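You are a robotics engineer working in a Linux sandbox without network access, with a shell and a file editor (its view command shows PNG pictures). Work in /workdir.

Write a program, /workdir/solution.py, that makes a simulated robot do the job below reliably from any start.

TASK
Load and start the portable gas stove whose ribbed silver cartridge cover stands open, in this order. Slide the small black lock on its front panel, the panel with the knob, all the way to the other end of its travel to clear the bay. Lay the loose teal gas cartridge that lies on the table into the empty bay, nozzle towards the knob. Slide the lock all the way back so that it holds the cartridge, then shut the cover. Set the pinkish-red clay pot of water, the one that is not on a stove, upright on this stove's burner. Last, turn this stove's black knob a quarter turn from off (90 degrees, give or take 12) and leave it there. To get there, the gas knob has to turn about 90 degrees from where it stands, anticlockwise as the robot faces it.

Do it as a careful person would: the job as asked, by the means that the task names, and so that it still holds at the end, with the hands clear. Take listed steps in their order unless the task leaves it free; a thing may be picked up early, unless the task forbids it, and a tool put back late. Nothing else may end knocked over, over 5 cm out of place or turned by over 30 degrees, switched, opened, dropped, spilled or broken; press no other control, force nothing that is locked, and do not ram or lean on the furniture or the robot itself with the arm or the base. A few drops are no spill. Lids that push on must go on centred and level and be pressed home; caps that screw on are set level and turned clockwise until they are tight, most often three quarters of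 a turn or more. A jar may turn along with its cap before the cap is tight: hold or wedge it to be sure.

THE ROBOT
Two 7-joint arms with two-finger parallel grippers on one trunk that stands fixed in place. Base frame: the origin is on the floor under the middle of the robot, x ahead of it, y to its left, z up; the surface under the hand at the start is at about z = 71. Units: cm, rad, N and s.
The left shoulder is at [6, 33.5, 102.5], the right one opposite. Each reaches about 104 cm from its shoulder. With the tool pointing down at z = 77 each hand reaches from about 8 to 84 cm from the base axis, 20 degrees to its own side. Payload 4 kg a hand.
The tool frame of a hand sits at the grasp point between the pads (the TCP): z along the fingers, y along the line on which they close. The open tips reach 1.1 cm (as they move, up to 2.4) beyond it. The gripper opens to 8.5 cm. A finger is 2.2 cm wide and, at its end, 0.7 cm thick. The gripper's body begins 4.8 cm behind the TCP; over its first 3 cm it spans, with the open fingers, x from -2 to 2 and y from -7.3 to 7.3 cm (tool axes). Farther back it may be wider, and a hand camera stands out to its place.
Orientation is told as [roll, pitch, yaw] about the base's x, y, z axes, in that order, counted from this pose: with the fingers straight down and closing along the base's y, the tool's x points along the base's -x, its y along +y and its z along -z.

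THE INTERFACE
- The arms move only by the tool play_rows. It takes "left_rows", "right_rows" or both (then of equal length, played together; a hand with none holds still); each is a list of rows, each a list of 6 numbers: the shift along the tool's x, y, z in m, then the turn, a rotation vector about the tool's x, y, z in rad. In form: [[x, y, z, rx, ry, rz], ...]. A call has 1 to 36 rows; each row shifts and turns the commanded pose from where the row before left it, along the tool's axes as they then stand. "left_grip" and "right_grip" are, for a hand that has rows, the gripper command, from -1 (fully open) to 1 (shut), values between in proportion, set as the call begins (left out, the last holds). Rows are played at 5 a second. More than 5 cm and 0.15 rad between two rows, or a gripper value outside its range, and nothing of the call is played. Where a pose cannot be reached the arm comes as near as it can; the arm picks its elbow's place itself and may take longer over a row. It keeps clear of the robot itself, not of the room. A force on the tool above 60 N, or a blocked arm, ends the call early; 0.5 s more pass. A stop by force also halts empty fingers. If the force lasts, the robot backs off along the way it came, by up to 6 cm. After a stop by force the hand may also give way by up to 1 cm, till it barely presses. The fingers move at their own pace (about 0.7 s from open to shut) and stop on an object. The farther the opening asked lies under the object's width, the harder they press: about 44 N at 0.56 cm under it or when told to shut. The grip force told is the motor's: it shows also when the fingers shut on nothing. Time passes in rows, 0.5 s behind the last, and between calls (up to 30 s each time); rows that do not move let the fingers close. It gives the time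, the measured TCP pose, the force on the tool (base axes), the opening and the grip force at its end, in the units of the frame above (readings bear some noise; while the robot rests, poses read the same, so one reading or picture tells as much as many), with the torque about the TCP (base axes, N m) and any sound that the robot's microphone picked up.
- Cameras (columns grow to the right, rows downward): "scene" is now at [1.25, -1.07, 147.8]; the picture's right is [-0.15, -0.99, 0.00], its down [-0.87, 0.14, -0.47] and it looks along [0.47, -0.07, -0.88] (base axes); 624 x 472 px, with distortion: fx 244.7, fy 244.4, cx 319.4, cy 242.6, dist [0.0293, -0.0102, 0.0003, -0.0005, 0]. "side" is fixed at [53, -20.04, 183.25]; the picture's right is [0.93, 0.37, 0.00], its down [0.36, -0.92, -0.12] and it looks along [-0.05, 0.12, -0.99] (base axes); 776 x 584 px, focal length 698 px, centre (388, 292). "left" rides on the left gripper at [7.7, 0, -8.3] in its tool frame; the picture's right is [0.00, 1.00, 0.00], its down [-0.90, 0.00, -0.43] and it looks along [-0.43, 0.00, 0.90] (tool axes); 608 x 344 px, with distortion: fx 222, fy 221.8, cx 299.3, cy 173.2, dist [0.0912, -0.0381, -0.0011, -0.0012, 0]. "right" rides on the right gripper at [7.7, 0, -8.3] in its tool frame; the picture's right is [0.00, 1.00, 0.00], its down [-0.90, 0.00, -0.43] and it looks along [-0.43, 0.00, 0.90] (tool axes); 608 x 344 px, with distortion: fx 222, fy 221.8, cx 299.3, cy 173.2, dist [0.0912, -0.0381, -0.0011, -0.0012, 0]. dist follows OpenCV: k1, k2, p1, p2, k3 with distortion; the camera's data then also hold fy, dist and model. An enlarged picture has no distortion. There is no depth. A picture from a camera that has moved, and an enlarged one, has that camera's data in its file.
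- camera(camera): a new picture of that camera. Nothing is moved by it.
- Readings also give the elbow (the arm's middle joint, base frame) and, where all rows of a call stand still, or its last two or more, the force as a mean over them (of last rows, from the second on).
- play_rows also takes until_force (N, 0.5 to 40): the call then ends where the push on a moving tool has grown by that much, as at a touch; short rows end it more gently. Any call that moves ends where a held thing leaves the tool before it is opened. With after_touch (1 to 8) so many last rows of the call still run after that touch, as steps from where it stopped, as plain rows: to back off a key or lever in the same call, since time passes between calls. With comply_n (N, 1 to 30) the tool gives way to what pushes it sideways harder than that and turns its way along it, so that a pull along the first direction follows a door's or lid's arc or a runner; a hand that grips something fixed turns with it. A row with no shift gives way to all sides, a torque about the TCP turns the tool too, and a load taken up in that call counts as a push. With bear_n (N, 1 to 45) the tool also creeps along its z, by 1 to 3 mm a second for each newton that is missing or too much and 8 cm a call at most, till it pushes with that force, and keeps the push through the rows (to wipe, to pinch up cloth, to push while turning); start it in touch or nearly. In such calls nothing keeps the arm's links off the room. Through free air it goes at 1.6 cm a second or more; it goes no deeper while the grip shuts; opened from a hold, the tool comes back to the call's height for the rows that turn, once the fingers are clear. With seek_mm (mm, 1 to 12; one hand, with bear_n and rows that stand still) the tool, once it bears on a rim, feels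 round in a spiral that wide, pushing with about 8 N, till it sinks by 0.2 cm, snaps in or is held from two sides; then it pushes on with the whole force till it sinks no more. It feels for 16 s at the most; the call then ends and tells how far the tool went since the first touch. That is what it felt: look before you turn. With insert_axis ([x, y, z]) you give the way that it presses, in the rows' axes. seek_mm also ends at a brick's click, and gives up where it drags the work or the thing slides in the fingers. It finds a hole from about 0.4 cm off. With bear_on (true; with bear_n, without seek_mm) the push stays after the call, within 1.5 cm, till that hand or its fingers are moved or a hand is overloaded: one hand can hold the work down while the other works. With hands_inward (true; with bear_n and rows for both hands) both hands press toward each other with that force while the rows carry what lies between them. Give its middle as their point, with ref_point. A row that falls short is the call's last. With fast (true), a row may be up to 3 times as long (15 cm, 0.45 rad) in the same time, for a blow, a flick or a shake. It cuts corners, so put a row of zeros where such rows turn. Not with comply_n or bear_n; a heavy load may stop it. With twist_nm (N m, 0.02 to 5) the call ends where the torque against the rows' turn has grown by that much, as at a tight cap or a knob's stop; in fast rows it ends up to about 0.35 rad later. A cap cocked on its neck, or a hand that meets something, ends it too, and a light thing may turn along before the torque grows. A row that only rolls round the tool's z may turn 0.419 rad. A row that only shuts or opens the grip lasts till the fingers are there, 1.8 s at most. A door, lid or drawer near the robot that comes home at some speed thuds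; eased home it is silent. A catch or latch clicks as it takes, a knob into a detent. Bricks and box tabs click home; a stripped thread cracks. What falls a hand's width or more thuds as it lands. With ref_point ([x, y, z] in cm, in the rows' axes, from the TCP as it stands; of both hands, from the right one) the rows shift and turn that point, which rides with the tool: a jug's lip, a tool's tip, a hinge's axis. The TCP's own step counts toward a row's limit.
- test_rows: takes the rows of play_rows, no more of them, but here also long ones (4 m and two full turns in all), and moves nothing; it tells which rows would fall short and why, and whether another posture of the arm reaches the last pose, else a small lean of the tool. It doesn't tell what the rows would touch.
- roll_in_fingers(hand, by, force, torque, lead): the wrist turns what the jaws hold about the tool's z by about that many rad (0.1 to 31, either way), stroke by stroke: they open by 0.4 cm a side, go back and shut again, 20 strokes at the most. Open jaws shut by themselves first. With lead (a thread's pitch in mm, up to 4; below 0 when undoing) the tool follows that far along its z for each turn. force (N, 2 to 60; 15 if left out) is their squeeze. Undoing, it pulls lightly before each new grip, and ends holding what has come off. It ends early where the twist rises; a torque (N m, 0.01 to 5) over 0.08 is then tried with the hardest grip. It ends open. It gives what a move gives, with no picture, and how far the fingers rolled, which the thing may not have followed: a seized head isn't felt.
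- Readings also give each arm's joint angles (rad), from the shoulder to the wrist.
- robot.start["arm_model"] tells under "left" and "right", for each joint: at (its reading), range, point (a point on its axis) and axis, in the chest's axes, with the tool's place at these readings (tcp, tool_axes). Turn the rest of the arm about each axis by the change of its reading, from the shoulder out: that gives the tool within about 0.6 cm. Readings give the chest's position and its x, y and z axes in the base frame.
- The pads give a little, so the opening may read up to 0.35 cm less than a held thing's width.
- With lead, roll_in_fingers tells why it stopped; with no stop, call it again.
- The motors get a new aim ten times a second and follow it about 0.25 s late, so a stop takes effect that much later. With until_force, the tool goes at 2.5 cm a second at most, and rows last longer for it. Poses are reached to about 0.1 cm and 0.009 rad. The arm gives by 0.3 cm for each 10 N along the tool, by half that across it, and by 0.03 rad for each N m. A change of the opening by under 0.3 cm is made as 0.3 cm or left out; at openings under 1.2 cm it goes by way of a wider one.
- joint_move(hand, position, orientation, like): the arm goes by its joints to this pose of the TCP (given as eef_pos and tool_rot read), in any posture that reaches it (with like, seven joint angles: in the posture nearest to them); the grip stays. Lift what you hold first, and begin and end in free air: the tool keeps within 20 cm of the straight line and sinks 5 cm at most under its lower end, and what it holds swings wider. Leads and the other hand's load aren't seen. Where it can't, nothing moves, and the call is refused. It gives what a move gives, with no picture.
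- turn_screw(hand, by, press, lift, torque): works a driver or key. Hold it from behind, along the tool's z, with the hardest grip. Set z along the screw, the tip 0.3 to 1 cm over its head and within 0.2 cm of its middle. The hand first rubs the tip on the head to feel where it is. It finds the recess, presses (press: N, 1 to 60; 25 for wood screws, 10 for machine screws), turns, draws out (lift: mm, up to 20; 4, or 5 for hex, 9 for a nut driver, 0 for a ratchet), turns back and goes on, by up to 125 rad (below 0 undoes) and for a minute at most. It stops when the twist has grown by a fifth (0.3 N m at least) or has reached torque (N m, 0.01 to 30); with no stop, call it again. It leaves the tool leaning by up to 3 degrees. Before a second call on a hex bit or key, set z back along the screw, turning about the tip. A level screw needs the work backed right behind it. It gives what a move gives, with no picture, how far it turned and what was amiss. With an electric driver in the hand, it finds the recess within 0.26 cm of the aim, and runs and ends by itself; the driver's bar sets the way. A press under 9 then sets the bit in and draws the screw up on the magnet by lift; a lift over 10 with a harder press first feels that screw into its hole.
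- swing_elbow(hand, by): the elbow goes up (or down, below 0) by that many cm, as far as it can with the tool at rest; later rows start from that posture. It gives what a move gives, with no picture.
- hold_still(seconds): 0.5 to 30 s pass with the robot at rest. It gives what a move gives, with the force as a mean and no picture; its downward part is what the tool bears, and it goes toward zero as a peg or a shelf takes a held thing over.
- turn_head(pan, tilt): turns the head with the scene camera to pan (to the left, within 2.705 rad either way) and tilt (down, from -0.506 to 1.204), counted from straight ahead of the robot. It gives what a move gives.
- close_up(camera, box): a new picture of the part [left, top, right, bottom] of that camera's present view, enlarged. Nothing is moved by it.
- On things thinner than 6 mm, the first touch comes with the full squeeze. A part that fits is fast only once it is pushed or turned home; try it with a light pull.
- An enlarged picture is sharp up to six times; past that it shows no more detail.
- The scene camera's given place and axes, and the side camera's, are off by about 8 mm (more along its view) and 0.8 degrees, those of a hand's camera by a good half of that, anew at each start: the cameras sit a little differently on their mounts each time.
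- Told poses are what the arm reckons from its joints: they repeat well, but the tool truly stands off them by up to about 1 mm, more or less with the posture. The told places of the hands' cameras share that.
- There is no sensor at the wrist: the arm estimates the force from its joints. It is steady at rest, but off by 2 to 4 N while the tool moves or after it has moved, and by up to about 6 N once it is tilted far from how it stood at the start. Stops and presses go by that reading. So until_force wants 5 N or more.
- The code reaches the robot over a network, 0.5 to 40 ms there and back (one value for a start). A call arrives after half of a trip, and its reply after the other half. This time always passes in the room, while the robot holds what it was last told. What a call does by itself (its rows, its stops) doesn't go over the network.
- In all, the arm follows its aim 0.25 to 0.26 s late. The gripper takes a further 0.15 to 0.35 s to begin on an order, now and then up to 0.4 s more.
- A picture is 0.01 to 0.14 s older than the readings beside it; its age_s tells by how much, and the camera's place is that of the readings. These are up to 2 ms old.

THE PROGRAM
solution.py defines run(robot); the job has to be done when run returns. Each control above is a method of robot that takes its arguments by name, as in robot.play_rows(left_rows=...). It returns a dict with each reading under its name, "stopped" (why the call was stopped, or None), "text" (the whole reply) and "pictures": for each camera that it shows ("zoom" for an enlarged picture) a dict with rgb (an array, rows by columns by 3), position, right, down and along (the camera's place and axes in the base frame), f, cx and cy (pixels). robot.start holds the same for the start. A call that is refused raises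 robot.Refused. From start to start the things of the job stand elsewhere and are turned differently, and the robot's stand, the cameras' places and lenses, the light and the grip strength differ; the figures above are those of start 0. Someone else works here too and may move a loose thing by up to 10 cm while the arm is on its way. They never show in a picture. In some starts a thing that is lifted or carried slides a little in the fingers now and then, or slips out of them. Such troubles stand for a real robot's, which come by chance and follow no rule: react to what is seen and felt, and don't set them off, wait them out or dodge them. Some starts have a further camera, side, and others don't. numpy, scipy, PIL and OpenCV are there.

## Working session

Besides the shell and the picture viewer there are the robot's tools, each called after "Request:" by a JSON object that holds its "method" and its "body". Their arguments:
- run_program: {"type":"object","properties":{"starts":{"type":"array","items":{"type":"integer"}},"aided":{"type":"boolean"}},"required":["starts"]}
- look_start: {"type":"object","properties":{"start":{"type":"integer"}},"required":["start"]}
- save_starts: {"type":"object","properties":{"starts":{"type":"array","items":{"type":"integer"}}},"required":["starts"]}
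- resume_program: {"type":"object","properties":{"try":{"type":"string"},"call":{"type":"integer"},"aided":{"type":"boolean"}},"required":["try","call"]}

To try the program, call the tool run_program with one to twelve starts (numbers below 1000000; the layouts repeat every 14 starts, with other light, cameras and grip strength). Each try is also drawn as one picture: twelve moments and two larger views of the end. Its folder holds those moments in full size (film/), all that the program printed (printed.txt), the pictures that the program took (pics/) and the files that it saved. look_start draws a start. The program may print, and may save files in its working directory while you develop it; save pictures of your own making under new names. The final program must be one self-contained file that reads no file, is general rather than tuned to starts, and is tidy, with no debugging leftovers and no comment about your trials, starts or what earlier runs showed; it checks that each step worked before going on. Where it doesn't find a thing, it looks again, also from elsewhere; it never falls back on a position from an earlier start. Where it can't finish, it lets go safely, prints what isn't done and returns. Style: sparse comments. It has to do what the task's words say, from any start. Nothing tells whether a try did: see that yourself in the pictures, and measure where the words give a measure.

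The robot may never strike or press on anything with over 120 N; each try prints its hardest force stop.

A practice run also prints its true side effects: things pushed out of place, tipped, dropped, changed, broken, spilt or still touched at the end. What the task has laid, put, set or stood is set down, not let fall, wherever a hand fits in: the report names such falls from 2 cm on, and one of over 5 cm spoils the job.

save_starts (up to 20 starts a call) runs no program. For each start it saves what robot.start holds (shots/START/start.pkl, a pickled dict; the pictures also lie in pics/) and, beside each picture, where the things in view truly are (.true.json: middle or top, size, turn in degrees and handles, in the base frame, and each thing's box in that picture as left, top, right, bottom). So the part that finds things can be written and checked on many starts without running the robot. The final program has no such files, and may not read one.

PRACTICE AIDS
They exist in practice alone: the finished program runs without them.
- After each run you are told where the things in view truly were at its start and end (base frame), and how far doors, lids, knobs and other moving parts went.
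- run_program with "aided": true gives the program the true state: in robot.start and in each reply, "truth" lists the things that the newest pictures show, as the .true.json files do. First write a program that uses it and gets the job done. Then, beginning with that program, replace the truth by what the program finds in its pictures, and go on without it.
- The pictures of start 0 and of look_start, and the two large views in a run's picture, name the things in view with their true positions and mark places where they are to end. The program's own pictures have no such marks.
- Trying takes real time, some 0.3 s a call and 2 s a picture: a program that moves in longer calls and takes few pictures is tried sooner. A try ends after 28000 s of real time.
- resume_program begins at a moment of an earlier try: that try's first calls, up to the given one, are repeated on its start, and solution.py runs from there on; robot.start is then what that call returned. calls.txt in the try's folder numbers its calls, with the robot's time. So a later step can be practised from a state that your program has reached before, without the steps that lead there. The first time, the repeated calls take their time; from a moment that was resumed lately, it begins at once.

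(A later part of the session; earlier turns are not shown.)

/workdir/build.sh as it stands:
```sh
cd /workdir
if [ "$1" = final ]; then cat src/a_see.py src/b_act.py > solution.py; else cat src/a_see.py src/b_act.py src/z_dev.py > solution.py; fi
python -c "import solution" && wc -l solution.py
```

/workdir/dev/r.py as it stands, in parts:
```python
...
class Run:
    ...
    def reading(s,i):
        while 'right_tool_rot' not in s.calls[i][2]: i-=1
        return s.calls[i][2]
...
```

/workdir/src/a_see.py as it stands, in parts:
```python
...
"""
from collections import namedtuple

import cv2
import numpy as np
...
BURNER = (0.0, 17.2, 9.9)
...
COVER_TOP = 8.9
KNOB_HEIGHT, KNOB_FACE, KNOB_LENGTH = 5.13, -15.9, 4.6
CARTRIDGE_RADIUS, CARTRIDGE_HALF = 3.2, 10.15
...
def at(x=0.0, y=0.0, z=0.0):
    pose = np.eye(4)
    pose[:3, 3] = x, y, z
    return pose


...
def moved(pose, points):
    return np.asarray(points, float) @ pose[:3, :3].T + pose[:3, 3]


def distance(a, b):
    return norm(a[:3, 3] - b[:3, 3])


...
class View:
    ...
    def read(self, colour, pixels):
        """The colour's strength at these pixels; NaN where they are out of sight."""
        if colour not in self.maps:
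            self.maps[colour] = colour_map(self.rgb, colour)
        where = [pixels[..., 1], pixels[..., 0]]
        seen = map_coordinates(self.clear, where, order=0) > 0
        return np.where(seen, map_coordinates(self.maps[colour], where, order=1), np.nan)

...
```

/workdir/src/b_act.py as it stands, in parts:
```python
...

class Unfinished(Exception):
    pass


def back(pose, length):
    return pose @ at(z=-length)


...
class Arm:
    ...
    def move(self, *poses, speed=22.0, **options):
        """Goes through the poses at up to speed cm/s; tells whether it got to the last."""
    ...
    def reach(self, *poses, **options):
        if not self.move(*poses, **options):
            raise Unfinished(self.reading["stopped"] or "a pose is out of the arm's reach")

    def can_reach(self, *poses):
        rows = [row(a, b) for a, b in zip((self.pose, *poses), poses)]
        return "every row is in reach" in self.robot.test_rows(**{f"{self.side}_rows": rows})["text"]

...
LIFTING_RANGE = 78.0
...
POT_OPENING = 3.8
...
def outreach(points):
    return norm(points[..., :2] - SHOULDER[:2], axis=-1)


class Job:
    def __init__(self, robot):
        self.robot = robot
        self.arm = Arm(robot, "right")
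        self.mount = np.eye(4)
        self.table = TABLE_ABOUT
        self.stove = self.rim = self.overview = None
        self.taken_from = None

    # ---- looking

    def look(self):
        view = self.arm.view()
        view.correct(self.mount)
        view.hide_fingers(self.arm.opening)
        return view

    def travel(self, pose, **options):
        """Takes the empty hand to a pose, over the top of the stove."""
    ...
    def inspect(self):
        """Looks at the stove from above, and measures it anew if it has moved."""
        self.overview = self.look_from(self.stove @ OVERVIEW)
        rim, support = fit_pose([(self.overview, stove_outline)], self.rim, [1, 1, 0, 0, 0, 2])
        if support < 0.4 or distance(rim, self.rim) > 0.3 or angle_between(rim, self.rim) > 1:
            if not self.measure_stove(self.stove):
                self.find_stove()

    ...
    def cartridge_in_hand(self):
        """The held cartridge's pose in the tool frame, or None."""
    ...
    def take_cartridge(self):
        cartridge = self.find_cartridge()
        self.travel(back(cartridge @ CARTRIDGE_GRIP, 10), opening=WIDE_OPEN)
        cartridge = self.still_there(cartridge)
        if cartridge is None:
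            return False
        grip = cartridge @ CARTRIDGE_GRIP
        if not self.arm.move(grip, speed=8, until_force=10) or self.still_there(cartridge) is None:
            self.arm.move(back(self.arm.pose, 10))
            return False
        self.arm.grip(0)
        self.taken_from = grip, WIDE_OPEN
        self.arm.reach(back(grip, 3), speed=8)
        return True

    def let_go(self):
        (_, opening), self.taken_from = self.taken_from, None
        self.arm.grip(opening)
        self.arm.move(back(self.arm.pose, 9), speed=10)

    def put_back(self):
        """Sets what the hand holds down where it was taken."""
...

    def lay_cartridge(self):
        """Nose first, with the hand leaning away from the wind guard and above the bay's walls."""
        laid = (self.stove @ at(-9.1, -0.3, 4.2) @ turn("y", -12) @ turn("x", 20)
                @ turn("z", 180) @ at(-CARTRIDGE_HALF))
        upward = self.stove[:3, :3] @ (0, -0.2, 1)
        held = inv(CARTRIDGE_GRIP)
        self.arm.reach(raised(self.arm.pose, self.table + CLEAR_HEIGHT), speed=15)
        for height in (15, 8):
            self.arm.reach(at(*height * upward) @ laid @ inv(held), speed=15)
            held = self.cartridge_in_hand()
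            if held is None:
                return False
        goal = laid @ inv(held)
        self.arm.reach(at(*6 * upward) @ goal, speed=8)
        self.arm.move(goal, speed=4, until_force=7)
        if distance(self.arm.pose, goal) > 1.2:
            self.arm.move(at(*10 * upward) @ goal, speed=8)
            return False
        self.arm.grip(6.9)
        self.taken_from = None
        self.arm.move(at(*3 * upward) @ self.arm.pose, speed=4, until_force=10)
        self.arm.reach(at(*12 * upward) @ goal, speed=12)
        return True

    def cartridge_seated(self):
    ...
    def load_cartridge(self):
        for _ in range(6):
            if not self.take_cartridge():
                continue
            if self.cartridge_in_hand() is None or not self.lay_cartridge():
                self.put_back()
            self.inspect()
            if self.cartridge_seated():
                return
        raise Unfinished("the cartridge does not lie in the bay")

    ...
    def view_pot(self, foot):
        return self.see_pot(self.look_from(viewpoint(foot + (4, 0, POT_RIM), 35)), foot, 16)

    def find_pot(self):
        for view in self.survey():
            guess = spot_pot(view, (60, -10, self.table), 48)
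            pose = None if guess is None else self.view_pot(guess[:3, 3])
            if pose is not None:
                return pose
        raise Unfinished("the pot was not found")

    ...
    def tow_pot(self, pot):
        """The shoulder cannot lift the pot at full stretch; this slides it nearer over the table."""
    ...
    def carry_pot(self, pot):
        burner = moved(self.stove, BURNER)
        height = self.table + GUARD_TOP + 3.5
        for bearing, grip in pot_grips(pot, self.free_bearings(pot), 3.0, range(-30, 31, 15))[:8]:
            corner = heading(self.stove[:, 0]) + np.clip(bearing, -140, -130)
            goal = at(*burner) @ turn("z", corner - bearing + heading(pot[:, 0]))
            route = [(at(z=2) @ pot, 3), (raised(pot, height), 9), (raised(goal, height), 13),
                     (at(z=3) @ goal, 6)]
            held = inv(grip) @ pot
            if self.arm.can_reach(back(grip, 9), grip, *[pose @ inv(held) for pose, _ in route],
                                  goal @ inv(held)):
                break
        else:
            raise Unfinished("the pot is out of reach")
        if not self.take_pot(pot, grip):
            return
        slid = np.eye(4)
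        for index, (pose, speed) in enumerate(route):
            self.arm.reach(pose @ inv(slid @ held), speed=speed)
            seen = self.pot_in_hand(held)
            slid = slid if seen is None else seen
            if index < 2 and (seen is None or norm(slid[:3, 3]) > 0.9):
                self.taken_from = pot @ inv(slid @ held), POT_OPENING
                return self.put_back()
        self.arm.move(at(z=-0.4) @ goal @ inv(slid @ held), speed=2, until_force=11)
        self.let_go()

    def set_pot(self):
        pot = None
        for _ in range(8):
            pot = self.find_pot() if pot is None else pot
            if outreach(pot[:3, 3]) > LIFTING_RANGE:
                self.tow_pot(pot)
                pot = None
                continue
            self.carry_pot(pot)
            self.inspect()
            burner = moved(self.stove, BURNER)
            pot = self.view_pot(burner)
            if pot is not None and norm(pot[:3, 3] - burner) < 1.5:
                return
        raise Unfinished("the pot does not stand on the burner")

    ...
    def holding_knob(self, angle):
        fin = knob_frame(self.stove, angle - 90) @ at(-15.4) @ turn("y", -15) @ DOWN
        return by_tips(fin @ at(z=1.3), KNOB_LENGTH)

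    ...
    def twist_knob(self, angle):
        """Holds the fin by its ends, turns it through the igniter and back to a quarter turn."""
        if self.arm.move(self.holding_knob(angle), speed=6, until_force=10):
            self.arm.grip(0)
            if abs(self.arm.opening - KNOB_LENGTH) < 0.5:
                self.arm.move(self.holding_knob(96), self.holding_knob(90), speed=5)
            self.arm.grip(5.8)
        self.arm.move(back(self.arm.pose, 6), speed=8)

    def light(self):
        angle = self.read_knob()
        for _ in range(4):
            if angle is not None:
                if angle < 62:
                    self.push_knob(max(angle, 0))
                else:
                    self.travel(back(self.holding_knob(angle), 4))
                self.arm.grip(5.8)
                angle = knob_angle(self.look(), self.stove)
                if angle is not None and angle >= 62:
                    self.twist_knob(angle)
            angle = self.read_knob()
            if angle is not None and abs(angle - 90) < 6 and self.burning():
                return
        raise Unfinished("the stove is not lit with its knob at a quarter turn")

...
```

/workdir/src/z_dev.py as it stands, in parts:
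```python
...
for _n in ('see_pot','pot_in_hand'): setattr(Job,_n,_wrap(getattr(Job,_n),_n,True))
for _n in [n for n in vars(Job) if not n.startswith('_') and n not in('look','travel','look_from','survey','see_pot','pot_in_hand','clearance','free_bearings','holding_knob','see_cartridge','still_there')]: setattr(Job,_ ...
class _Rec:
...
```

```bash
cd /workdir; ./lg 019_start6 'shut_cover' 75; for s in 4 5 9; do echo; ./lg 019_start$s 'shut_cover' | grep -E 'pot|flame|knob_angle|STOP' | cut -c1-150; done
```

```text
135.9 #100 == shut_cover None
135.9 #101   camera scene
135.9 #101 search (0.79 [86.80 -18.40 71.10 | 0.0 0.0 0.0])
140.4 #103   rows 19 {g -1.0} [76.37, -20.86, 97.43] F [-0.3, 1.1, -0.5] w 8.53 
140.4 #104   camera right
140.4 #104 see_pot [88.56 -17.49 71.06 | 0.0 0.0 28.6]
140.4 #104 == view_pot [88.56 -17.49 71.06 | 0.0 0.0 28.6]
140.4 #104 == find_pot [88.56 -17.49 71.06 | 0.0 0.0 28.6]
146.7 #107   rows 26 {g 0.10} [76.79, -13.29, 94.12] F [0.3, -0.2, -1.0] w 3.8 
148.2 #108   rows 5  [76.87, -13.15, 84.86] F [-0.8, 1.3, 1.2] w 3.8 
148.2 #109   camera right
148.2 #109 fit_pose ([88.40 -17.62 70.98 | 0.0 0.0 28.7] 0.89)
148.2 #109 == pot_still_there True
153.0 #110   rows 13 {uf: 9} [80.16, -14.44, 76.54] F [-0.3, 1.7, -0.4] w 3.8 
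153.0 #111   camera right
153.0 #111 fit_pose ([88.42 -17.57 71.11 | 0.0 0.0 27.3] 0.72)
153.0 #111 == pot_still_there True
154.3 #112   rows 1 {g 1.0} [80.01, -14.52, 76.15] F [-1.2, 1.4, -2.5] w 0.99 
154.3 #112 == take_pot True
157.4 #113   rows 13  [70.27, -16.3, 76.52] F [-0.2, -0.1, -1.1] w 0.99 
158.8 #114   rows 1 {g 0.10} [70.35, -16.28, 76.78] F [0.6, -0.6, 0.1] w 3.77 
161.1 #115   rows 9  [66.86, -15.02, 84.89] F [-1.1, -0.2, -1.4] w 3.77 
161.1 #115 == let_go None
161.1 #115 == tow_pot None
161.1 #116   camera scene pot=([78.5, -19.7, 74.5], -152.0, 0)
161.1 #116 search (0.67 [76.00 -20.40 71.10 | 0.0 0.0 0.0])
162.7 #117   rows 5  [66.81, -15.02, 94.14] F [0.0, -0.2, -1.6] w 3.77 
168.6 #119   rows 27 {g -1.0} [69.03, -22.35, 99.85] F [0.2, 0.9, -1.7] w 8.53 
168.6 #120   camera right
168.6 #120 see_pot [78.73 -19.65 71.06 | 0.0 0.0 27.0]
168.6 #120 == view_pot [78.73 -19.65 71.06 | 0.0 0.0 27.0]
168.6 #120 == find_pot [78.73 -19.65 71.06 | 0.0 0.0 27.0]
171.6 #123   rows 9 {g 0.10} [74.63, -30.95, 94.07] F [-0.4, 1.4, -2.0] w 3.8 
173.1 #124   rows 5  [74.6, -30.94, 83.33] F [0.4, 0.7, 0.1] w 3.8 
173.1 #125   camera right
173.1 #125 fit_pose ([78.71 -19.57 70.98 | 0.0 0.0 27.3] 0.96)
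173.1 #125 == pot_still_there True
177.8 #126   rows 13 {uf: 9} [75.79, -27.64, 75.05] F [-0.5, 0.3, 1.6] w 3.8 
177.8 #127   camera right
177.8 #127 fit_pose ([78.58 -19.46 71.08 | 0.0 0.0 28.5] 0.78)
177.8 #127 == pot_still_there True
179.2 #128   rows 1 {g 1.0} [75.84, -27.66, 75.04] F [3.5, -0.6, 1.4] w 0.99 
179.2 #128 == take_pot True
181.1 #129   rows 7  [75.72, -27.74, 77.06] F [0.0, -0.1, -8.2] w 0.99 
181.1 #130   camera right pot=([78.1, -19.6, 76.6], -150.0, 1)
181.1 #130 pot_in_hand [0.23 0.08 0.22 | -1.2 1.3 -1.4]
184.7 #131   rows 15  [76.03, -27.89, 92.05] F [-1.4, 1.0, -9.8] w 0.99 
184.7 #132   camera right pot=([78.7, -19.8, 91.4], -151.0, 2)
184.7 #132 pot_in_hand [0.26 0.11 0.15 | -1.2 1.5 -1.7]
193.1 #133   rows 35  [44.15, 19.13, 92.19] F [1.0, 1.0, -7.8] w 0.99 
193.1 #134   camera right pot=([49.0, 26.1, 91.6], -168.0, 1)
193.1 #134 pot_in_hand [0.44 -0.03 -0.15 | -0.5 1.0 -0.4]
195.1 #135   rows 7  [44.41, 19.03, 87.92] F [0.5, -0.8, -7.3] w 0.99 
195.1 #136   camera right pot=([49.2, 26.1, 87.4], -167.0, 1)
195.1 #136 pot_in_hand [0.26 0.05 0.20 | -1.3 1.1 -1.6]
198.5 #137   rows 14 {uf: 11} [44.04, 19.11, 85.02] F [0.3, -0.4, -2.8] w 0.99 
201.6 #138   rows 1 {g 0.10} [43.98, 18.86, 84.85] F [-0.3, 1.0, -0.2] w 3.77 
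203.9 #139   rows 9  [41.98, 16.44, 93.16] F [-0.5, 1.3, -0.4] w 3.77 
203.9 #139 == let_go None
203.9 #139 == carry_pot None
206.7 #141   rows 11 {g -1.0} [39.95, 11.18, 96.04] F [-0.1, 2.2, 0.2] w 8.53 
206.7 #142   camera right pot=([48.9, 26.0, 84.4], -168.0, 0)
206.7 #142 fit_pose ([50.65 9.18 71.10 | 0.0 0.0 5.3] 0.84)
208.5 #144   rows 6 {g -1.0} [39.04, 23.3, 98.08] F [-1.1, 0.3, -1.0] w 8.53 
208.5 #145   camera right
210.3 #147   rows 6 {g -1.0} [29.75, 15.46, 95.08] F [-1.4, 1.2, -0.3] w 8.53 
210.3 #148   camera right
210.3 #148 search (0.34 [50.16 9.00 71.10 | 0.0 0.0 4.2])
210.3 #148 search (0.31 [52.19 9.71 70.10 | 0.0 0.0 6.2])
210.3 #148 search (0.26 [48.70 8.39 72.10 | 0.0 0.0 4.2])
210.3 #148 search (0.25 [53.63 10.37 69.10 | 0.0 0.0 6.2])
210.3 #148 search (0.24 [47.77 7.32 73.10 | 0.0 0.0 4.2])
210.3 #148 search (0.22 [54.50 11.32 68.10 | 0.0 0.0 4.2])
210.3 #148 search (0.24 [46.31 6.71 74.10 | 0.0 0.0 4.2])
210.3 #148 search (0.21 [56.45 12.19 67.10 | 0.0 0.0 6.2])

117.9 #88 see_pot [91.01 -0.24 71.03 | 0.0 0.0 102.3]
117.9 #88 == view_pot [91.01 -0.24 71.03 | 0.0 0.0 102.3]
117.9 #88 == find_pot [91.01 -0.24 71.03 | 0.0 0.0 102.3]
124.0 #93 == pot_still_there True
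128.7 #95 == pot_still_there True
131.0 #96 == take_pot True
141.2 #99 == tow_pot None
141.2 #100   camera scene pot=([75.9, -10.4, 74.5], -71.0, 0)
147.2 #104 see_pot [75.96 -10.26 71.00 | 0.0 0.0 108.7]
147.2 #104 == view_pot [75.96 -10.26 71.00 | 0.0 0.0 108.7]
147.2 #104 == find_pot [75.96 -10.26 71.00 | 0.0 0.0 108.7]
152.4 #109 == pot_still_there True
157.1 #111 == pot_still_there True
158.6 #112 == take_pot True
161.2 #114   camera right pot=([75.6, -9.9, 76.7], -69.0, 1)
161.2 #114 pot_in_hand [0.23 0.07 -0.25 | -0.3 -0.4 -0.6]
164.7 #116   camera right pot=([75.9, -10.4, 91.2], -70.0, 1)
164.7 #116 pot_in_hand [0.29 0.14 -0.24 | -0.3 -0.3 -0.7]
170.5 #118   camera right pot=([48.7, 21.2, 91.1], -65.0, 0)
170.5 #118 pot_in_hand [0.28 0.06 -0.50 | 0.3 -0.3 -0.8]
172.5 #120   camera right pot=([48.9, 21.3, 87.1], -66.0, 1)
172.5 #120 pot_in_hand [0.27 0.04 -0.20 | -0.5 -0.4 -0.7]
181.2 #123 == carry_pot None
184.0 #126   camera right pot=([48.7, 21.3, 84.4], -66.0, 0)
186.3 #129 see_pot [48.50 21.19 81.03 | 0.0 0.0 115.2]
186.3 #129 == view_pot [48.50 21.19 81.03 | 0.0 0.0 115.2]
186.3 #129 == set_pot None
191.1 #133 knob_angle -0.27
205.1 #142 knob_angle 73.03
220.7 #152 knob_angle 93.95
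224.3 #156 flame_seen 203

116.3 #88 see_pot [89.72 -6.86 70.98 | 0.0 0.0 6.8]
116.3 #88 == view_pot [89.72 -6.86 70.98 | 0.0 0.0 6.8]
116.3 #88 == find_pot [89.72 -6.86 70.98 | 0.0 0.0 6.8]
121.5 #93 == pot_still_there True
126.2 #95 == pot_still_there True
128.8 #96 == take_pot True
137.4 #99 == tow_pot None
137.4 #100   camera scene pot=([77.8, -15.1, 74.5], -170.0, 0)
142.2 #104 see_pot [77.68 -14.95 71.00 | 0.0 0.0 11.1]
142.2 #104 == view_pot [77.68 -14.95 71.00 | 0.0 0.0 11.1]
142.2 #104 == find_pot [77.68 -14.95 71.00 | 0.0 0.0 11.1]
146.6 #109 == pot_still_there True
151.2 #111 == pot_still_there True
152.7 #112 == take_pot True
154.7 #114   camera right pot=([78.4, -15.2, 76.5], -173.0, 3)
154.7 #114 pot_in_hand [-0.23 0.14 0.20 | -1.4 1.9 2.7]
159.1 #116   camera right pot=([77.6, -15.1, 91.3], -171.0, 1)
159.1 #116 pot_in_hand [-0.38 0.16 0.28 | -1.7 2.3 1.9]
165.5 #118   camera right pot=([48.5, 16.2, 91.4], 173.0, 1)
165.5 #118 pot_in_hand [-0.29 0.04 0.03 | -1.2 1.5 2.1]
167.7 #120   camera right pot=([48.7, 16.3, 87.3], 173.0, 0)
167.7 #120 pot_in_hand [-0.24 -0.02 -0.34 | -0.5 1.5 1.7]
171.2 #121   rows 16 {uf: 11} [43.5, 9.6, 84.99] F [0.6, -1.7, -3.7] w 0.91 STOP 14 touch
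175.0 #123 == carry_pot None
177.5 #126   camera right pot=([48.8, 16.6, 84.4], 172.0, 0)
179.7 #129 see_pot [48.55 16.71 81.03 | 0.0 0.0 -8.0]
179.7 #129 == view_pot [48.55 16.71 81.03 | 0.0 0.0 -8.0]
179.7 #129 == set_pot None
184.8 #133 knob_angle 0.00
198.2 #142 knob_angle 71.46
214.3 #152 knob_angle 89.93
217.8 #156 flame_seen 227

113.7 #84 see_pot [92.19 -8.96 70.98 | 0.0 0.0 -0.8]
113.7 #84 == view_pot [92.19 -8.96 70.98 | 0.0 0.0 -0.8]
113.7 #84 == find_pot [92.19 -8.96 70.98 | 0.0 0.0 -0.8]
118.5 #89 == pot_still_there True
123.2 #91 == pot_still_there True
125.6 #92 == take_pot True
135.2 #95 == tow_pot None
135.2 #96   camera scene pot=([77.7, -13.6, 74.5], -4.0, 0)
140.1 #100 see_pot [77.73 -13.66 70.98 | 0.0 0.0 -4.2]
140.1 #100 == view_pot [77.73 -13.66 70.98 | 0.0 0.0 -4.2]
140.1 #100 == find_pot [77.73 -13.66 70.98 | 0.0 0.0 -4.2]
144.9 #105 == pot_still_there True
149.6 #107 == pot_still_there True
151.1 #108 == take_pot True
153.0 #110   camera right pot=([77.7, -13.7, 76.6], -4.0, 1)
153.0 #110 pot_in_hand [-0.03 0.04 -0.27 | 0.0 0.1 -0.2]
157.2 #112   camera right pot=([77.8, -13.7, 91.3], -4.0, 1)
157.2 #112 pot_in_hand [-0.08 0.13 0.01 | -0.8 -0.1 -0.2]
163.6 #114   camera right pot=([48.7, 21.1, 91.3], -10.0, 0)
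163.6 #114 pot_in_hand [-0.02 0.04 -0.25 | -0.3 -0.8 -0.1]
165.6 #116   camera right pot=([48.8, 21.3, 87.2], -10.0, 0)
165.6 #116 pot_in_hand [0.03 -0.04 -0.42 | 0.2 -1.0 0.4]
169.3 #117   rows 15 {uf: 11} [44.06, 14.34, 84.8] F [1.1, -0.8, -3.8] w 0.95 STOP 15 touch
173.7 #119 == carry_pot None
176.5 #122   camera right pot=([49.0, 21.6, 84.4], -9.0, 0)
178.8 #125 see_pot [48.79 21.49 80.99 | 0.0 0.0 -9.3]
178.8 #125 == view_pot [48.79 21.49 80.99 | 0.0 0.0 -9.3]
178.8 #125 == set_pot None
183.6 #129 knob_angle 0.00
197.1 #138 knob_angle 78.32
211.9 #148 knob_angle 90.23
215.5 #152 flame_seen 304
```

```bash
cd /workdir; for s in 4 5 9; do ./lg 019_start$s 'set_pot' | grep -E 'knob=|fit_pose|knob_angle' | cut -c1-150; done; ./lg 019_start4 . | grep -E 'fit_stove|lock_place|cover_angle|in_hand|seated|cartridge='
```

```text
191.1 #133 fit_pose ([50.03 4.05 71.07 | 0.0 0.0 4.4] 1.00)
191.1 #133 knob_angle -0.27
205.1 #142   camera right knob=71.1
205.1 #142 knob_angle 73.03
220.7 #152   camera right cartridge=([51.0, 4.0, 76.1], -84.0, 90) knob=88.7
220.7 #152 fit_pose ([50.02 4.02 71.12 | 0.0 0.0 4.2] 1.00)
220.7 #152 knob_angle 93.95
184.8 #133 fit_pose ([49.95 -0.92 71.12 | 0.0 0.0 4.6] 1.00)
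184.8 #133 knob_angle 0.00
198.2 #142   camera right knob=68.5
198.2 #142 knob_angle 71.46
214.3 #152   camera right cartridge=([50.9, -0.9, 76.2], -83.0, 90) knob=86.7
214.3 #152 fit_pose ([49.92 -0.90 71.11 | 0.0 0.0 4.6] 1.00)
214.3 #152 knob_angle 89.93
183.6 #129 fit_pose ([50.20 3.98 71.04 | 0.0 0.0 4.7] 1.00)
183.6 #129 knob_angle 0.00
197.1 #138   camera right knob=73.3
197.1 #138 knob_angle 78.32
211.9 #148   camera right knob=86.1
211.9 #148 fit_pose ([50.18 4.01 71.05 | 0.0 0.0 4.7] 1.00)
211.9 #148 knob_angle 90.23
  7.3 #6   camera right lock=4.2 cartridge=([52.8, -17.0, 74.2], -90.0, 90) cover=100.0 pot=([90.9, -0.3, 74.5], -78.0, 0) knob=0.0 guard=([48.7, 21.2, 80.9], -86.0, 0)
 20.1 #19 fit_stove_and_mount ([50.04 4.05 71.05 | 0.0 0.0 4.3] [0.00 0.00 -0.00 | 0.0 -0.2 -0.2] 1.00)
 23.6 #23 lock_place 5.50
 40.3 #34 lock_place 9.65
 55.4 #47   camera right cartridge=([52.9, -17.1, 77.2], -90.0, 90)
 55.4 #47 == cartridge_in_hand [7.84 -0.06 1.28 | 180.0 0.1 -0.5]
 60.7 #50   camera right cartridge=([51.1, 0.6, 92.1], -80.0, 102)
 60.7 #50 == cartridge_in_hand [7.66 -0.05 1.31 | 180.0 1.6 -0.0]
 62.4 #52   camera right cartridge=([50.8, 2.1, 85.3], -81.0, 104)
 62.4 #52 == cartridge_in_hand [7.81 -0.04 1.25 | 180.0 0.6 -0.4]
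 75.7 #60   camera right cartridge=([51.0, 3.9, 76.2], -84.0, 90)
 75.7 #60 == cartridge_seated True
 75.7 #60 lock_place 9.65
 92.4 #71 lock_place 5.50
108.1 #80 cover_angle 0.67
161.2 #114 pot_in_hand [0.23 0.07 -0.25 | -0.3 -0.4 -0.6]
164.7 #116 pot_in_hand [0.29 0.14 -0.24 | -0.3 -0.3 -0.7]
170.5 #118 pot_in_hand [0.28 0.06 -0.50 | 0.3 -0.3 -0.8]
172.5 #120 pot_in_hand [0.27 0.04 -0.20 | -0.5 -0.4 -0.7]
220.7 #152   camera right cartridge=([51.0, 4.0, 76.1], -84.0, 90) knob=88.7
```

```bash
cd /workdir; python - <<'E'
s=open('src/b_act.py').read()
def rep(a,b,n=1):
    global s
    assert s.count(a)>=1,a
    s=s.replace(a,b)
rep('''class Unfinished(Exception):
    pass
''','''class Unfinished(Exception):
    pass


class Blocked(Unfinished):
    pass
''')
rep('raise Unfinished(self.reading["stopped"] or','raise Blocked(self.reading["stopped"] or')
a=s.index('    def let_go(self):'); b=s.index('    def lay_cartridge(self):')
helpers=s[a:b]; s=s[:a]+s[b:]
rep('''    # ---- looking
''','''    # ---- letting go

'''+helpers+'''    @contextmanager
    def attempt(self):
        """Ends an attempt in which the arm is blocked, and puts back whatever is still held."""
        try:
            yield
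        except Blocked as trouble:
            print(f"Interrupted: {trouble}")
        if self.taken_from is not None:
            self.put_back()

    # ---- looking
''')
rep('''            if not self.take_cartridge():
                continue
            if self.cartridge_in_hand() is None or not self.lay_cartridge():
                self.put_back()
            self.inspect()
''','''            with self.attempt():
                if self.take_cartridge():
                    self.lay_cartridge()
            self.inspect()
''')
rep('''        self.arm.reach(back(grip, 3), speed=8)
        return True
''','''        self.arm.reach(back(grip, 3), speed=8)
        return self.cartridge_in_hand() is not None
''')
rep('''            if held is None:
                return False
        goal = laid @ inv(held)
        self.arm.reach(at(*6 * upward) @ goal, speed=8)
        self.arm.move(goal, speed=4, until_force=7)
        if distance(self.arm.pose, goal) > 1.2:
            self.arm.move(at(*10 * upward) @ goal, speed=8)
            return False
''','''            if held is None:
                return
        goal = laid @ inv(held)
        self.arm.reach(at(*6 * upward) @ goal, speed=8)
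        if not self.arm.lower(goal, speed=4, until_force=7):
            self.arm.move(at(*10 * upward) @ goal, speed=8)
            return
''')
rep('''        self.arm.reach(at(*12 * upward) @ goal, speed=12)
        return True
''','''        self.arm.reach(at(*12 * upward) @ goal, speed=12)
''')
rep('''    def can_reach(self, *poses):''','''    def lower(self, pose, **options):
        """Feels its way to a pose, past one early stop; tells whether it came near."""
        for _ in range(2):
            self.move(pose, **options)
            if distance(self.pose, pose) < 1.3:
                return True
        return False

    def can_reach(self, *poses):''')
rep('''                self.taken_from = pot @ inv(slid @ held), POT_OPENING
                return self.put_back()
        self.arm.move(at(z=-0.4) @ goal @ inv(slid @ held), speed=2, until_force=11)
        self.let_go()
''','''                self.taken_from = pot @ inv(slid @ held), POT_OPENING
                return
        if self.arm.lower(at(z=-0.3) @ goal @ inv(slid @ held), speed=2, until_force=11):
            self.let_go()
''')
rep('''        pot = None
        for _ in range(8):
            pot = self.find_pot() if pot is None else pot
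            if outreach(pot[:3, 3]) > LIFTING_RANGE:
                self.tow_pot(pot)
                pot = None
                continue
            self.carry_pot(pot)
            self.inspect()
            burner = moved(self.stove, BURNER)
            pot = self.view_pot(burner)
''','''        burner, pot = moved(self.stove, BURNER), None
        for _ in range(8):
            pot = self.find_pot() if pot is None else pot
            if outreach(pot[:3, 3]) > LIFTING_RANGE:
                with self.attempt():
                    self.tow_pot(pot)
                pot = None
                continue
            with self.attempt():
                self.carry_pot(pot)
            pot = self.view_pot(burner)
''')
rep('self.holding_knob(96), self.holding_knob(90)','self.holding_knob(97), self.holding_knob(92)')
rep('abs(angle - 90) < 6','abs(angle - 90) < 7')
open('src/b_act.py','w').write(s)
s=open('src/a_see.py').read()
rep('from collections import namedtuple\n','from collections import namedtuple\nfrom contextlib import contextmanager\n')
rep('5.13, -15.9, 4.6','5.13, -15.98, 4.6')
open('src/a_see.py','w').write(s)
d=open('src/z_dev.py').read()
d=d.replace("'clearance',","'clearance','attempt',")
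open('src/z_dev.py','w').write(d)
E
sh build.sh
```

```text
1089 solution.py
```

Request:
{"method": "run_program", "body": {"starts": [7,8,10,11,12,13], "aided": true}}

```text
start 7: the program ran to its end; ended at 230 s after 155 calls; force stops 0; side effects: none; picture: runs/020_start7/film.png
truly, at the start (base frame, cm): cartridge lock middle [43.9, 6.1, 78.2], slid to 4.2 (shut 0.0, open 4.2); gas cartridge middle [52.8, -17.0, 74.2], turned -90.0 degrees; first stove cartridge bay top [51.1, 4.2, 72.9], turned -86.0 degrees; cartridge cover middle [51.8, -4.2, 77.3], turned to 100.0 degrees (shut 0.0, open 100.0); clay pot middle [91.0, -22.9, 74.5], turned -132.0 degrees; first stove burner top [48.7, 21.2, 80.9], turned -86.0 degrees; gas knob middle [36.0, 2.9, 76.1], turned to 0.0 degrees (shut 0.0, open 100.0); wind guard middle [48.7, 21.2, 80.9], turned -86.0 degrees; gas stove middle [49.0, 16.4, 76.0], turned -86.0 degrees; folded hand towel middle [46.1, 43.1, 72.2], its own corners [[36.7, 48.3, 71.3], [36.6, 47.5, 71.9], [35.7, 46.6, 72.4], [37.3, 48.3, 73.0]], 27% lying open
truly, at the end (base frame, cm): cartridge lock middle [43.9, 6.1, 78.2], slid to 4.2 (shut 0.0, open 4.2); gas cartridge middle [51.1, 4.2, 76.2], turned -85.0 degrees; first stove cartridge bay top [51.1, 4.2, 72.9], turned -86.0 degrees; cartridge cover middle [51.2, 2.7, 78.9], turned to -0.0 degrees (shut 0.0, open 100.0); clay pot middle [48.9, 21.2, 84.4], turned -72.0 degrees; first stove burner top [48.7, 21.2, 80.9], turned -86.0 degrees; gas knob middle [36.0, 2.9, 76.1], turned to 90.7 degrees (shut 0.0, open 100.0); wooden pestle middle [48.1, 67.2, 85.1], turned -100.0 degrees; folded hand towel middle [46.1, 43.1, 72.2], its own corners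 [[36.7, 48.3, 71.3], [36.6, 47.5, 71.9], [35.7, 46.6, 72.4], [37.3, 48.3, 73.0]], 27% lying open; wind guard middle [48.7, 21.2, 80.9], turned -86.0 degrees; wooden mortar middle [46.7, 70.4, 79.4], turned -50.0 degrees
truly, parts that move: cartridge lock slides from 0 (shut) to 42 (open) mm: 42 at the start, -0 to 42 on the way, 42 at the end; cartridge cover turns from 0 (shut) to 100 (open) degrees: 100 at the start, -0 to 100 on the way, -0 at the end; gas knob turns from 0 (shut) to 100 (open) degrees: 0 at the start, 0 to 90.7 on the way, 90.7 at the end
Done.

start 8: the program ran to its end; ended at 191 s after 135 calls; force stops 0; side effects: none; picture: runs/020_start8/film.png
truly, at the start (base frame, cm): cartridge lock middle [38.9, 1.1, 78.2], slid to 4.2 (shut 0.0, open 4.2); gas cartridge middle [47.8, -22.0, 74.2], turned -90.0 degrees; first stove cartridge bay top [46.1, -0.8, 72.9], turned -86.0 degrees; cartridge cover middle [46.8, -9.2, 77.3], turned to 100.0 degrees (shut 0.0, open 100.0); clay pot middle [78.1, -24.0, 74.5], turned 178.0 degrees; first stove burner top [43.7, 16.2, 80.9], turned -86.0 degrees; gas knob middle [31.0, -2.1, 76.1], turned to 0.0 degrees (shut 0.0, open 100.0); wind guard middle [43.7, 16.2, 80.9], turned -86.0 degrees; gas stove middle [44.0, 11.4, 76.0], turned -86.0 degrees; folded hand towel middle [41.1, 38.1, 72.2], its own corners [[31.7, 43.3, 71.3], [31.6, 42.5, 71.9], [30.7, 41.6, 72.4], [32.3, 43.3, 73.0]], 27% lying open
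truly, at the end (base frame, cm): cartridge lock middle [38.9, 1.1, 78.2], slid to 4.2 (shut 0.0, open 4.2); gas cartridge middle [45.9, -0.8, 76.2], turned -85.0 degrees; first stove cartridge bay top [46.1, -0.8, 72.9], turned -86.0 degrees; cartridge cover middle [46.2, -2.3, 78.9], turned to -0.0 degrees (shut 0.0, open 100.0); clay pot middle [43.8, 16.4, 84.4], turned 171.0 degrees; first stove burner top [43.7, 16.2, 80.9], turned -86.0 degrees; gas knob middle [31.0, -2.1, 76.1], turned to 90.2 degrees (shut 0.0, open 100.0); wooden pestle middle [43.1, 62.2, 85.1], turned -100.0 degrees; wooden mortar middle [41.7, 65.4, 79.4], turned -50.0 degrees; folded hand towel middle [41.1, 38.1, 72.2], its own corners [[31.7, 43.3, 71.3], [31.6, 42.5, 71.9], [30.7, 41.6, 72.4], [32.3, 43.3, 73.0]], 27% lying open; chopping board middle [43.1, 62.5, 72.9], turned -90.0 degrees; wind guard middle [43.7, 16.2, 80.9], turned -86.0 degrees; non-slip mat middle [42.8, 61.3, 71.2], turned -90.0 degrees
truly, parts that move: cartridge lock slides from 0 (shut) to 42 (open) mm: 42 at the start, -0 to 42 on the way, 42 at the end; cartridge cover turns from 0 (shut) to 100 (open) degrees: 100 at the start, -0 to 100 on the way, -0 at the end; gas knob turns from 0 (shut) to 100 (open) degrees: 0 at the start, 0 to 90.2 on the way, 90.2 at the end
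Done.

start 10: the program ran to its end; ended at 157 s after 128 calls; force stops 0; side effects: none; picture: runs/020_start10/film.png
truly, at the start (base frame, cm): cartridge lock middle [48.9, 6.1, 78.2], slid to 4.2 (shut 0.0, open 4.2); gas cartridge middle [57.8, -17.0, 74.2], turned -90.0 degrees; first stove cartridge bay top [56.1, 4.2, 72.9], turned -86.0 degrees; cartridge cover middle [56.8, -4.2, 77.3], turned to 100.0 degrees (shut 0.0, open 100.0); clay pot middle [89.2, -23.4, 74.5], turned 44.0 degrees; first stove burner top [53.7, 21.2, 80.9], turned -86.0 degrees; gas knob middle [41.0, 2.9, 76.1], turned to 0.0 degrees (shut 0.0, open 100.0); wind guard middle [53.7, 21.2, 80.9], turned -86.0 degrees; gas stove middle [54.0, 16.4, 76.0], turned -86.0 degrees; folded hand towel middle [51.1, 43.1, 72.2], its own corners [[41.7, 48.3, 71.3], [41.6, 47.5, 71.9], [40.7, 46.6, 72.4], [42.3, 48.3, 73.0]], 27% lying open
truly, at the end (base frame, cm): cartridge lock middle [48.5, 10.2, 78.2], slid to 0.0 (shut 0.0, open 4.2); gas cartridge middle [57.9, -9.5, 74.3], turned 105.0 degrees; first stove cartridge bay top [56.1, 4.2, 72.9], turned -86.0 degrees; cartridge cover middle [56.8, -4.2, 77.3], turned to 100.0 degrees (shut 0.0, open 100.0); clay pot middle [89.2, -23.4, 74.5], turned 44.0 degrees; first stove burner top [53.7, 21.2, 80.9], turned -86.0 degrees; gas knob middle [41.0, 2.9, 76.1], turned to 0.0 degrees (shut 0.0, open 100.0); wooden pestle middle [53.1, 67.2, 85.1], turned -100.0 degrees; folded hand towel middle [51.1, 43.1, 72.2], its own corners [[41.7, 48.3, 71.3], [41.6, 47.5, 71.9], [40.7, 46.6, 72.4], [42.3, 48.3, 73.0]], 27% lying open; wind guard middle [53.7, 21.2, 80.9], turned -86.0 degrees; wooden mortar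 middle [51.7, 70.4, 79.4], turned -50.0 degrees
truly, parts that move: cartridge lock slides from 0 (shut) to 42 (open) mm: 42 at the start, -0 to 42 on the way, 0 at the end; cartridge cover turns from 0 (shut) to 100 (open) degrees: 100 at the start, 99.9 to 100 on the way, 100 at the end; gas knob turns from 0 (shut) to 100 (open) degrees: 0 at the start, 0 to 0 on the way, 0 at the end
Interrupted: stopped in row 8 (right hand): the held thing left the tool; the commanded pose is now the measured one
Stopped: the cartridge does not lie in the bay. Not done: lay the cartridge in the bay, slide the lock back, shut the cover, set the pot on the burner, turn the knob.

start 11: the program ran to its end; ended at 163 s after 131 calls; force stops 0; side effects: none; picture: runs/020_start11/film.png
truly, at the start (base frame, cm): cartridge lock middle [43.9, 6.1, 78.2], slid to 4.2 (shut 0.0, open 4.2); gas cartridge middle [52.8, -17.0, 74.2], turned -90.0 degrees; first stove cartridge bay top [51.1, 4.2, 72.9], turned -86.0 degrees; cartridge cover middle [51.8, -4.2, 77.3], turned to 100.0 degrees (shut 0.0, open 100.0); clay pot middle [90.4, -13.7, 74.5], turned -80.0 degrees; first stove burner top [48.7, 21.2, 80.9], turned -86.0 degrees; gas knob middle [36.0, 2.9, 76.1], turned to 0.0 degrees (shut 0.0, open 100.0); wind guard middle [48.7, 21.2, 80.9], turned -86.0 degrees; gas stove middle [49.0, 16.4, 76.0], turned -86.0 degrees; folded hand towel middle [46.1, 43.1, 72.2], its own corners [[36.7, 48.3, 71.3], [36.6, 47.5, 71.9], [35.7, 46.6, 72.4], [37.3, 48.3, 73.0]], 27% lying open
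truly, at the end (base frame, cm): cartridge lock middle [43.5, 10.2, 78.2], slid to 0.0 (shut 0.0, open 4.2); gas cartridge middle [53.4, -8.2, 74.3], turned 93.0 degrees; first stove cartridge bay top [51.1, 4.2, 72.9], turned -86.0 degrees; cartridge cover middle [51.8, -4.2, 77.3], turned to 100.0 degrees (shut 0.0, open 100.0); clay pot middle [90.4, -13.7, 74.5], turned -80.0 degrees; first stove burner top [48.7, 21.2, 80.9], turned -86.0 degrees; gas knob middle [36.0, 2.9, 76.1], turned to 0.0 degrees (shut 0.0, open 100.0); wooden pestle middle [48.1, 67.2, 85.1], turned -100.0 degrees; folded hand towel middle [46.1, 43.1, 72.2], its own corners [[36.7, 48.3, 71.3], [36.6, 47.5, 71.9], [35.7, 46.6, 72.4], [37.3, 48.3, 73.0]], 27% lying open; wind guard middle [48.7, 21.2, 80.9], turned -86.0 degrees; wooden mortar middle [46.7, 70.4, 79.4], turned -50.0 degrees
truly, parts that move: cartridge lock slides from 0 (shut) to 42 (open) mm: 42 at the start, -0 to 42 on the way, 0 at the end; cartridge cover turns from 0 (shut) to 100 (open) degrees: 100 at the start, 99.5 to 100 on the way, 100 at the end; gas knob turns from 0 (shut) to 100 (open) degrees: 0 at the start, 0 to 0 on the way, 0 at the end
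Interrupted: stopped in row 5 (right hand): the held thing left the tool; the commanded pose is now the measured one
Stopped: the cartridge does not lie in the bay. Not done: lay the cartridge in the bay, slide the lock back, shut the cover, set the pot on the burner, turn the knob.

start 12: the program ran to its end; ended at 222 s after 155 calls; force stops 0; side effects: none; picture: runs/020_start12/film.png
truly, at the start (base frame, cm): cartridge lock middle [43.9, 6.1, 78.2], slid to 4.2 (shut 0.0, open 4.2); gas cartridge middle [52.8, -17.0, 74.2], turned -90.0 degrees; first stove cartridge bay top [51.1, 4.2, 72.9], turned -86.0 degrees; cartridge cover middle [51.8, -4.2, 77.3], turned to 100.0 degrees (shut 0.0, open 100.0); clay pot middle [84.0, -25.3, 74.5], turned -117.0 degrees; first stove burner top [48.7, 21.2, 80.9], turned -86.0 degrees; gas knob middle [36.0, 2.9, 76.1], turned to 0.0 degrees (shut 0.0, open 100.0); wind guard middle [48.7, 21.2, 80.9], turned -86.0 degrees; gas stove middle [49.0, 16.4, 76.0], turned -86.0 degrees; folded hand towel middle [46.1, 43.1, 72.2], its own corners [[36.7, 48.3, 71.3], [36.6, 47.5, 71.9], [35.7, 46.6, 72.4], [37.3, 48.3, 73.0]], 27% lying open
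truly, at the end (base frame, cm): cartridge lock middle [43.9, 6.0, 78.2], slid to 4.2 (shut 0.0, open 4.2); gas cartridge middle [51.3, 4.1, 76.2], turned -84.0 degrees; first stove cartridge bay top [51.2, 4.2, 72.9], turned -85.0 degrees; cartridge cover middle [51.2, 2.7, 78.9], turned to -0.0 degrees (shut 0.0, open 100.0); clay pot middle [48.7, 21.3, 84.4], turned -71.0 degrees; first stove burner top [48.7, 21.2, 80.9], turned -85.0 degrees; gas knob middle [36.0, 2.9, 76.1], turned to 90.4 degrees (shut 0.0, open 100.0); wooden pestle middle [48.1, 67.2, 85.1], turned -100.0 degrees; folded hand towel middle [46.1, 43.1, 72.2], its own corners [[36.7, 48.3, 71.3], [36.6, 47.5, 71.9], [35.7, 46.6, 72.4], [37.3, 48.3, 73.0]], 27% lying open; wind guard middle [48.7, 21.1, 80.9], turned -85.0 degrees; wooden mortar middle [46.7, 70.4, 79.4], turned -50.0 degrees
truly, parts that move: cartridge lock slides from 0 (shut) to 42 (open) mm: 42 at the start, -0 to 42 on the way, 42 at the end; cartridge cover turns from 0 (shut) to 100 (open) degrees: 100 at the start, -0 to 100 on the way, -0 at the end; gas knob turns from 0 (shut) to 100 (open) degrees: 0 at the start, 0 to 90.4 on the way, 90.4 at the end
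Done.

start 13: the program ran to its end; ended at 214 s after 151 calls; force stops 0; side effects: none; picture: runs/020_start13/film.png
truly, at the start (base frame, cm): cartridge lock middle [48.9, 6.1, 78.2], slid to 4.2 (shut 0.0, open 4.2); gas cartridge middle [57.9, -17.0, 74.2], turned -90.0 degrees; first stove cartridge bay top [56.1, 4.2, 72.9], turned -85.0 degrees; cartridge cover middle [56.8, -4.2, 77.3], turned to 100.0 degrees (shut 0.0, open 100.0); clay pot middle [84.8, -17.1, 74.5], turned 8.0 degrees; first stove burner top [53.7, 21.2, 80.9], turned -85.0 degrees; gas knob middle [41.0, 2.9, 76.1], turned to 0.0 degrees (shut 0.0, open 100.0); wind guard middle [53.7, 21.2, 80.9], turned -85.0 degrees; gas stove middle [54.0, 16.4, 76.0], turned -85.0 degrees; folded hand towel middle [51.1, 43.1, 72.2], its own corners [[41.7, 48.3, 71.3], [41.6, 47.5, 71.9], [40.7, 46.6, 72.4], [42.3, 48.4, 73.0]], 27% lying open
truly, at the end (base frame, cm): cartridge lock middle [48.9, 6.1, 78.2], slid to 4.2 (shut 0.0, open 4.2); gas cartridge middle [56.1, 4.7, 76.2], turned -85.0 degrees; first stove cartridge bay top [56.1, 4.2, 72.9], turned -85.0 degrees; cartridge cover middle [56.2, 2.7, 78.9], turned to -0.0 degrees (shut 0.0, open 100.0); clay pot middle [54.2, 21.7, 84.4], turned -6.0 degrees; first stove burner top [53.7, 21.2, 80.9], turned -85.0 degrees; gas knob middle [41.0, 2.9, 76.1], turned to 89.0 degrees (shut 0.0, open 100.0); wooden pestle middle [53.1, 67.2, 85.1], turned -100.0 degrees; folded hand towel middle [51.1, 43.1, 72.2], its own corners [[41.7, 48.3, 71.3], [41.6, 47.5, 71.9], [40.7, 46.6, 72.4], [42.3, 48.4, 73.0]], 27% lying open; wind guard middle [53.7, 21.2, 80.9], turned -85.0 degrees; wooden mortar middle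 [51.7, 70.4, 79.4], turned -50.0 degrees
truly, parts that move: cartridge lock slides from 0 (shut) to 42 (open) mm: 42 at the start, -0 to 42 on the way, 42 at the end; cartridge cover turns from 0 (shut) to 100 (open) degrees: 100 at the start, -0 to 100 on the way, -0 at the end; gas knob turns from 0 (shut) to 100 (open) degrees: 0 at the start, 0 to 89 on the way, 89 at the end
Done.
```

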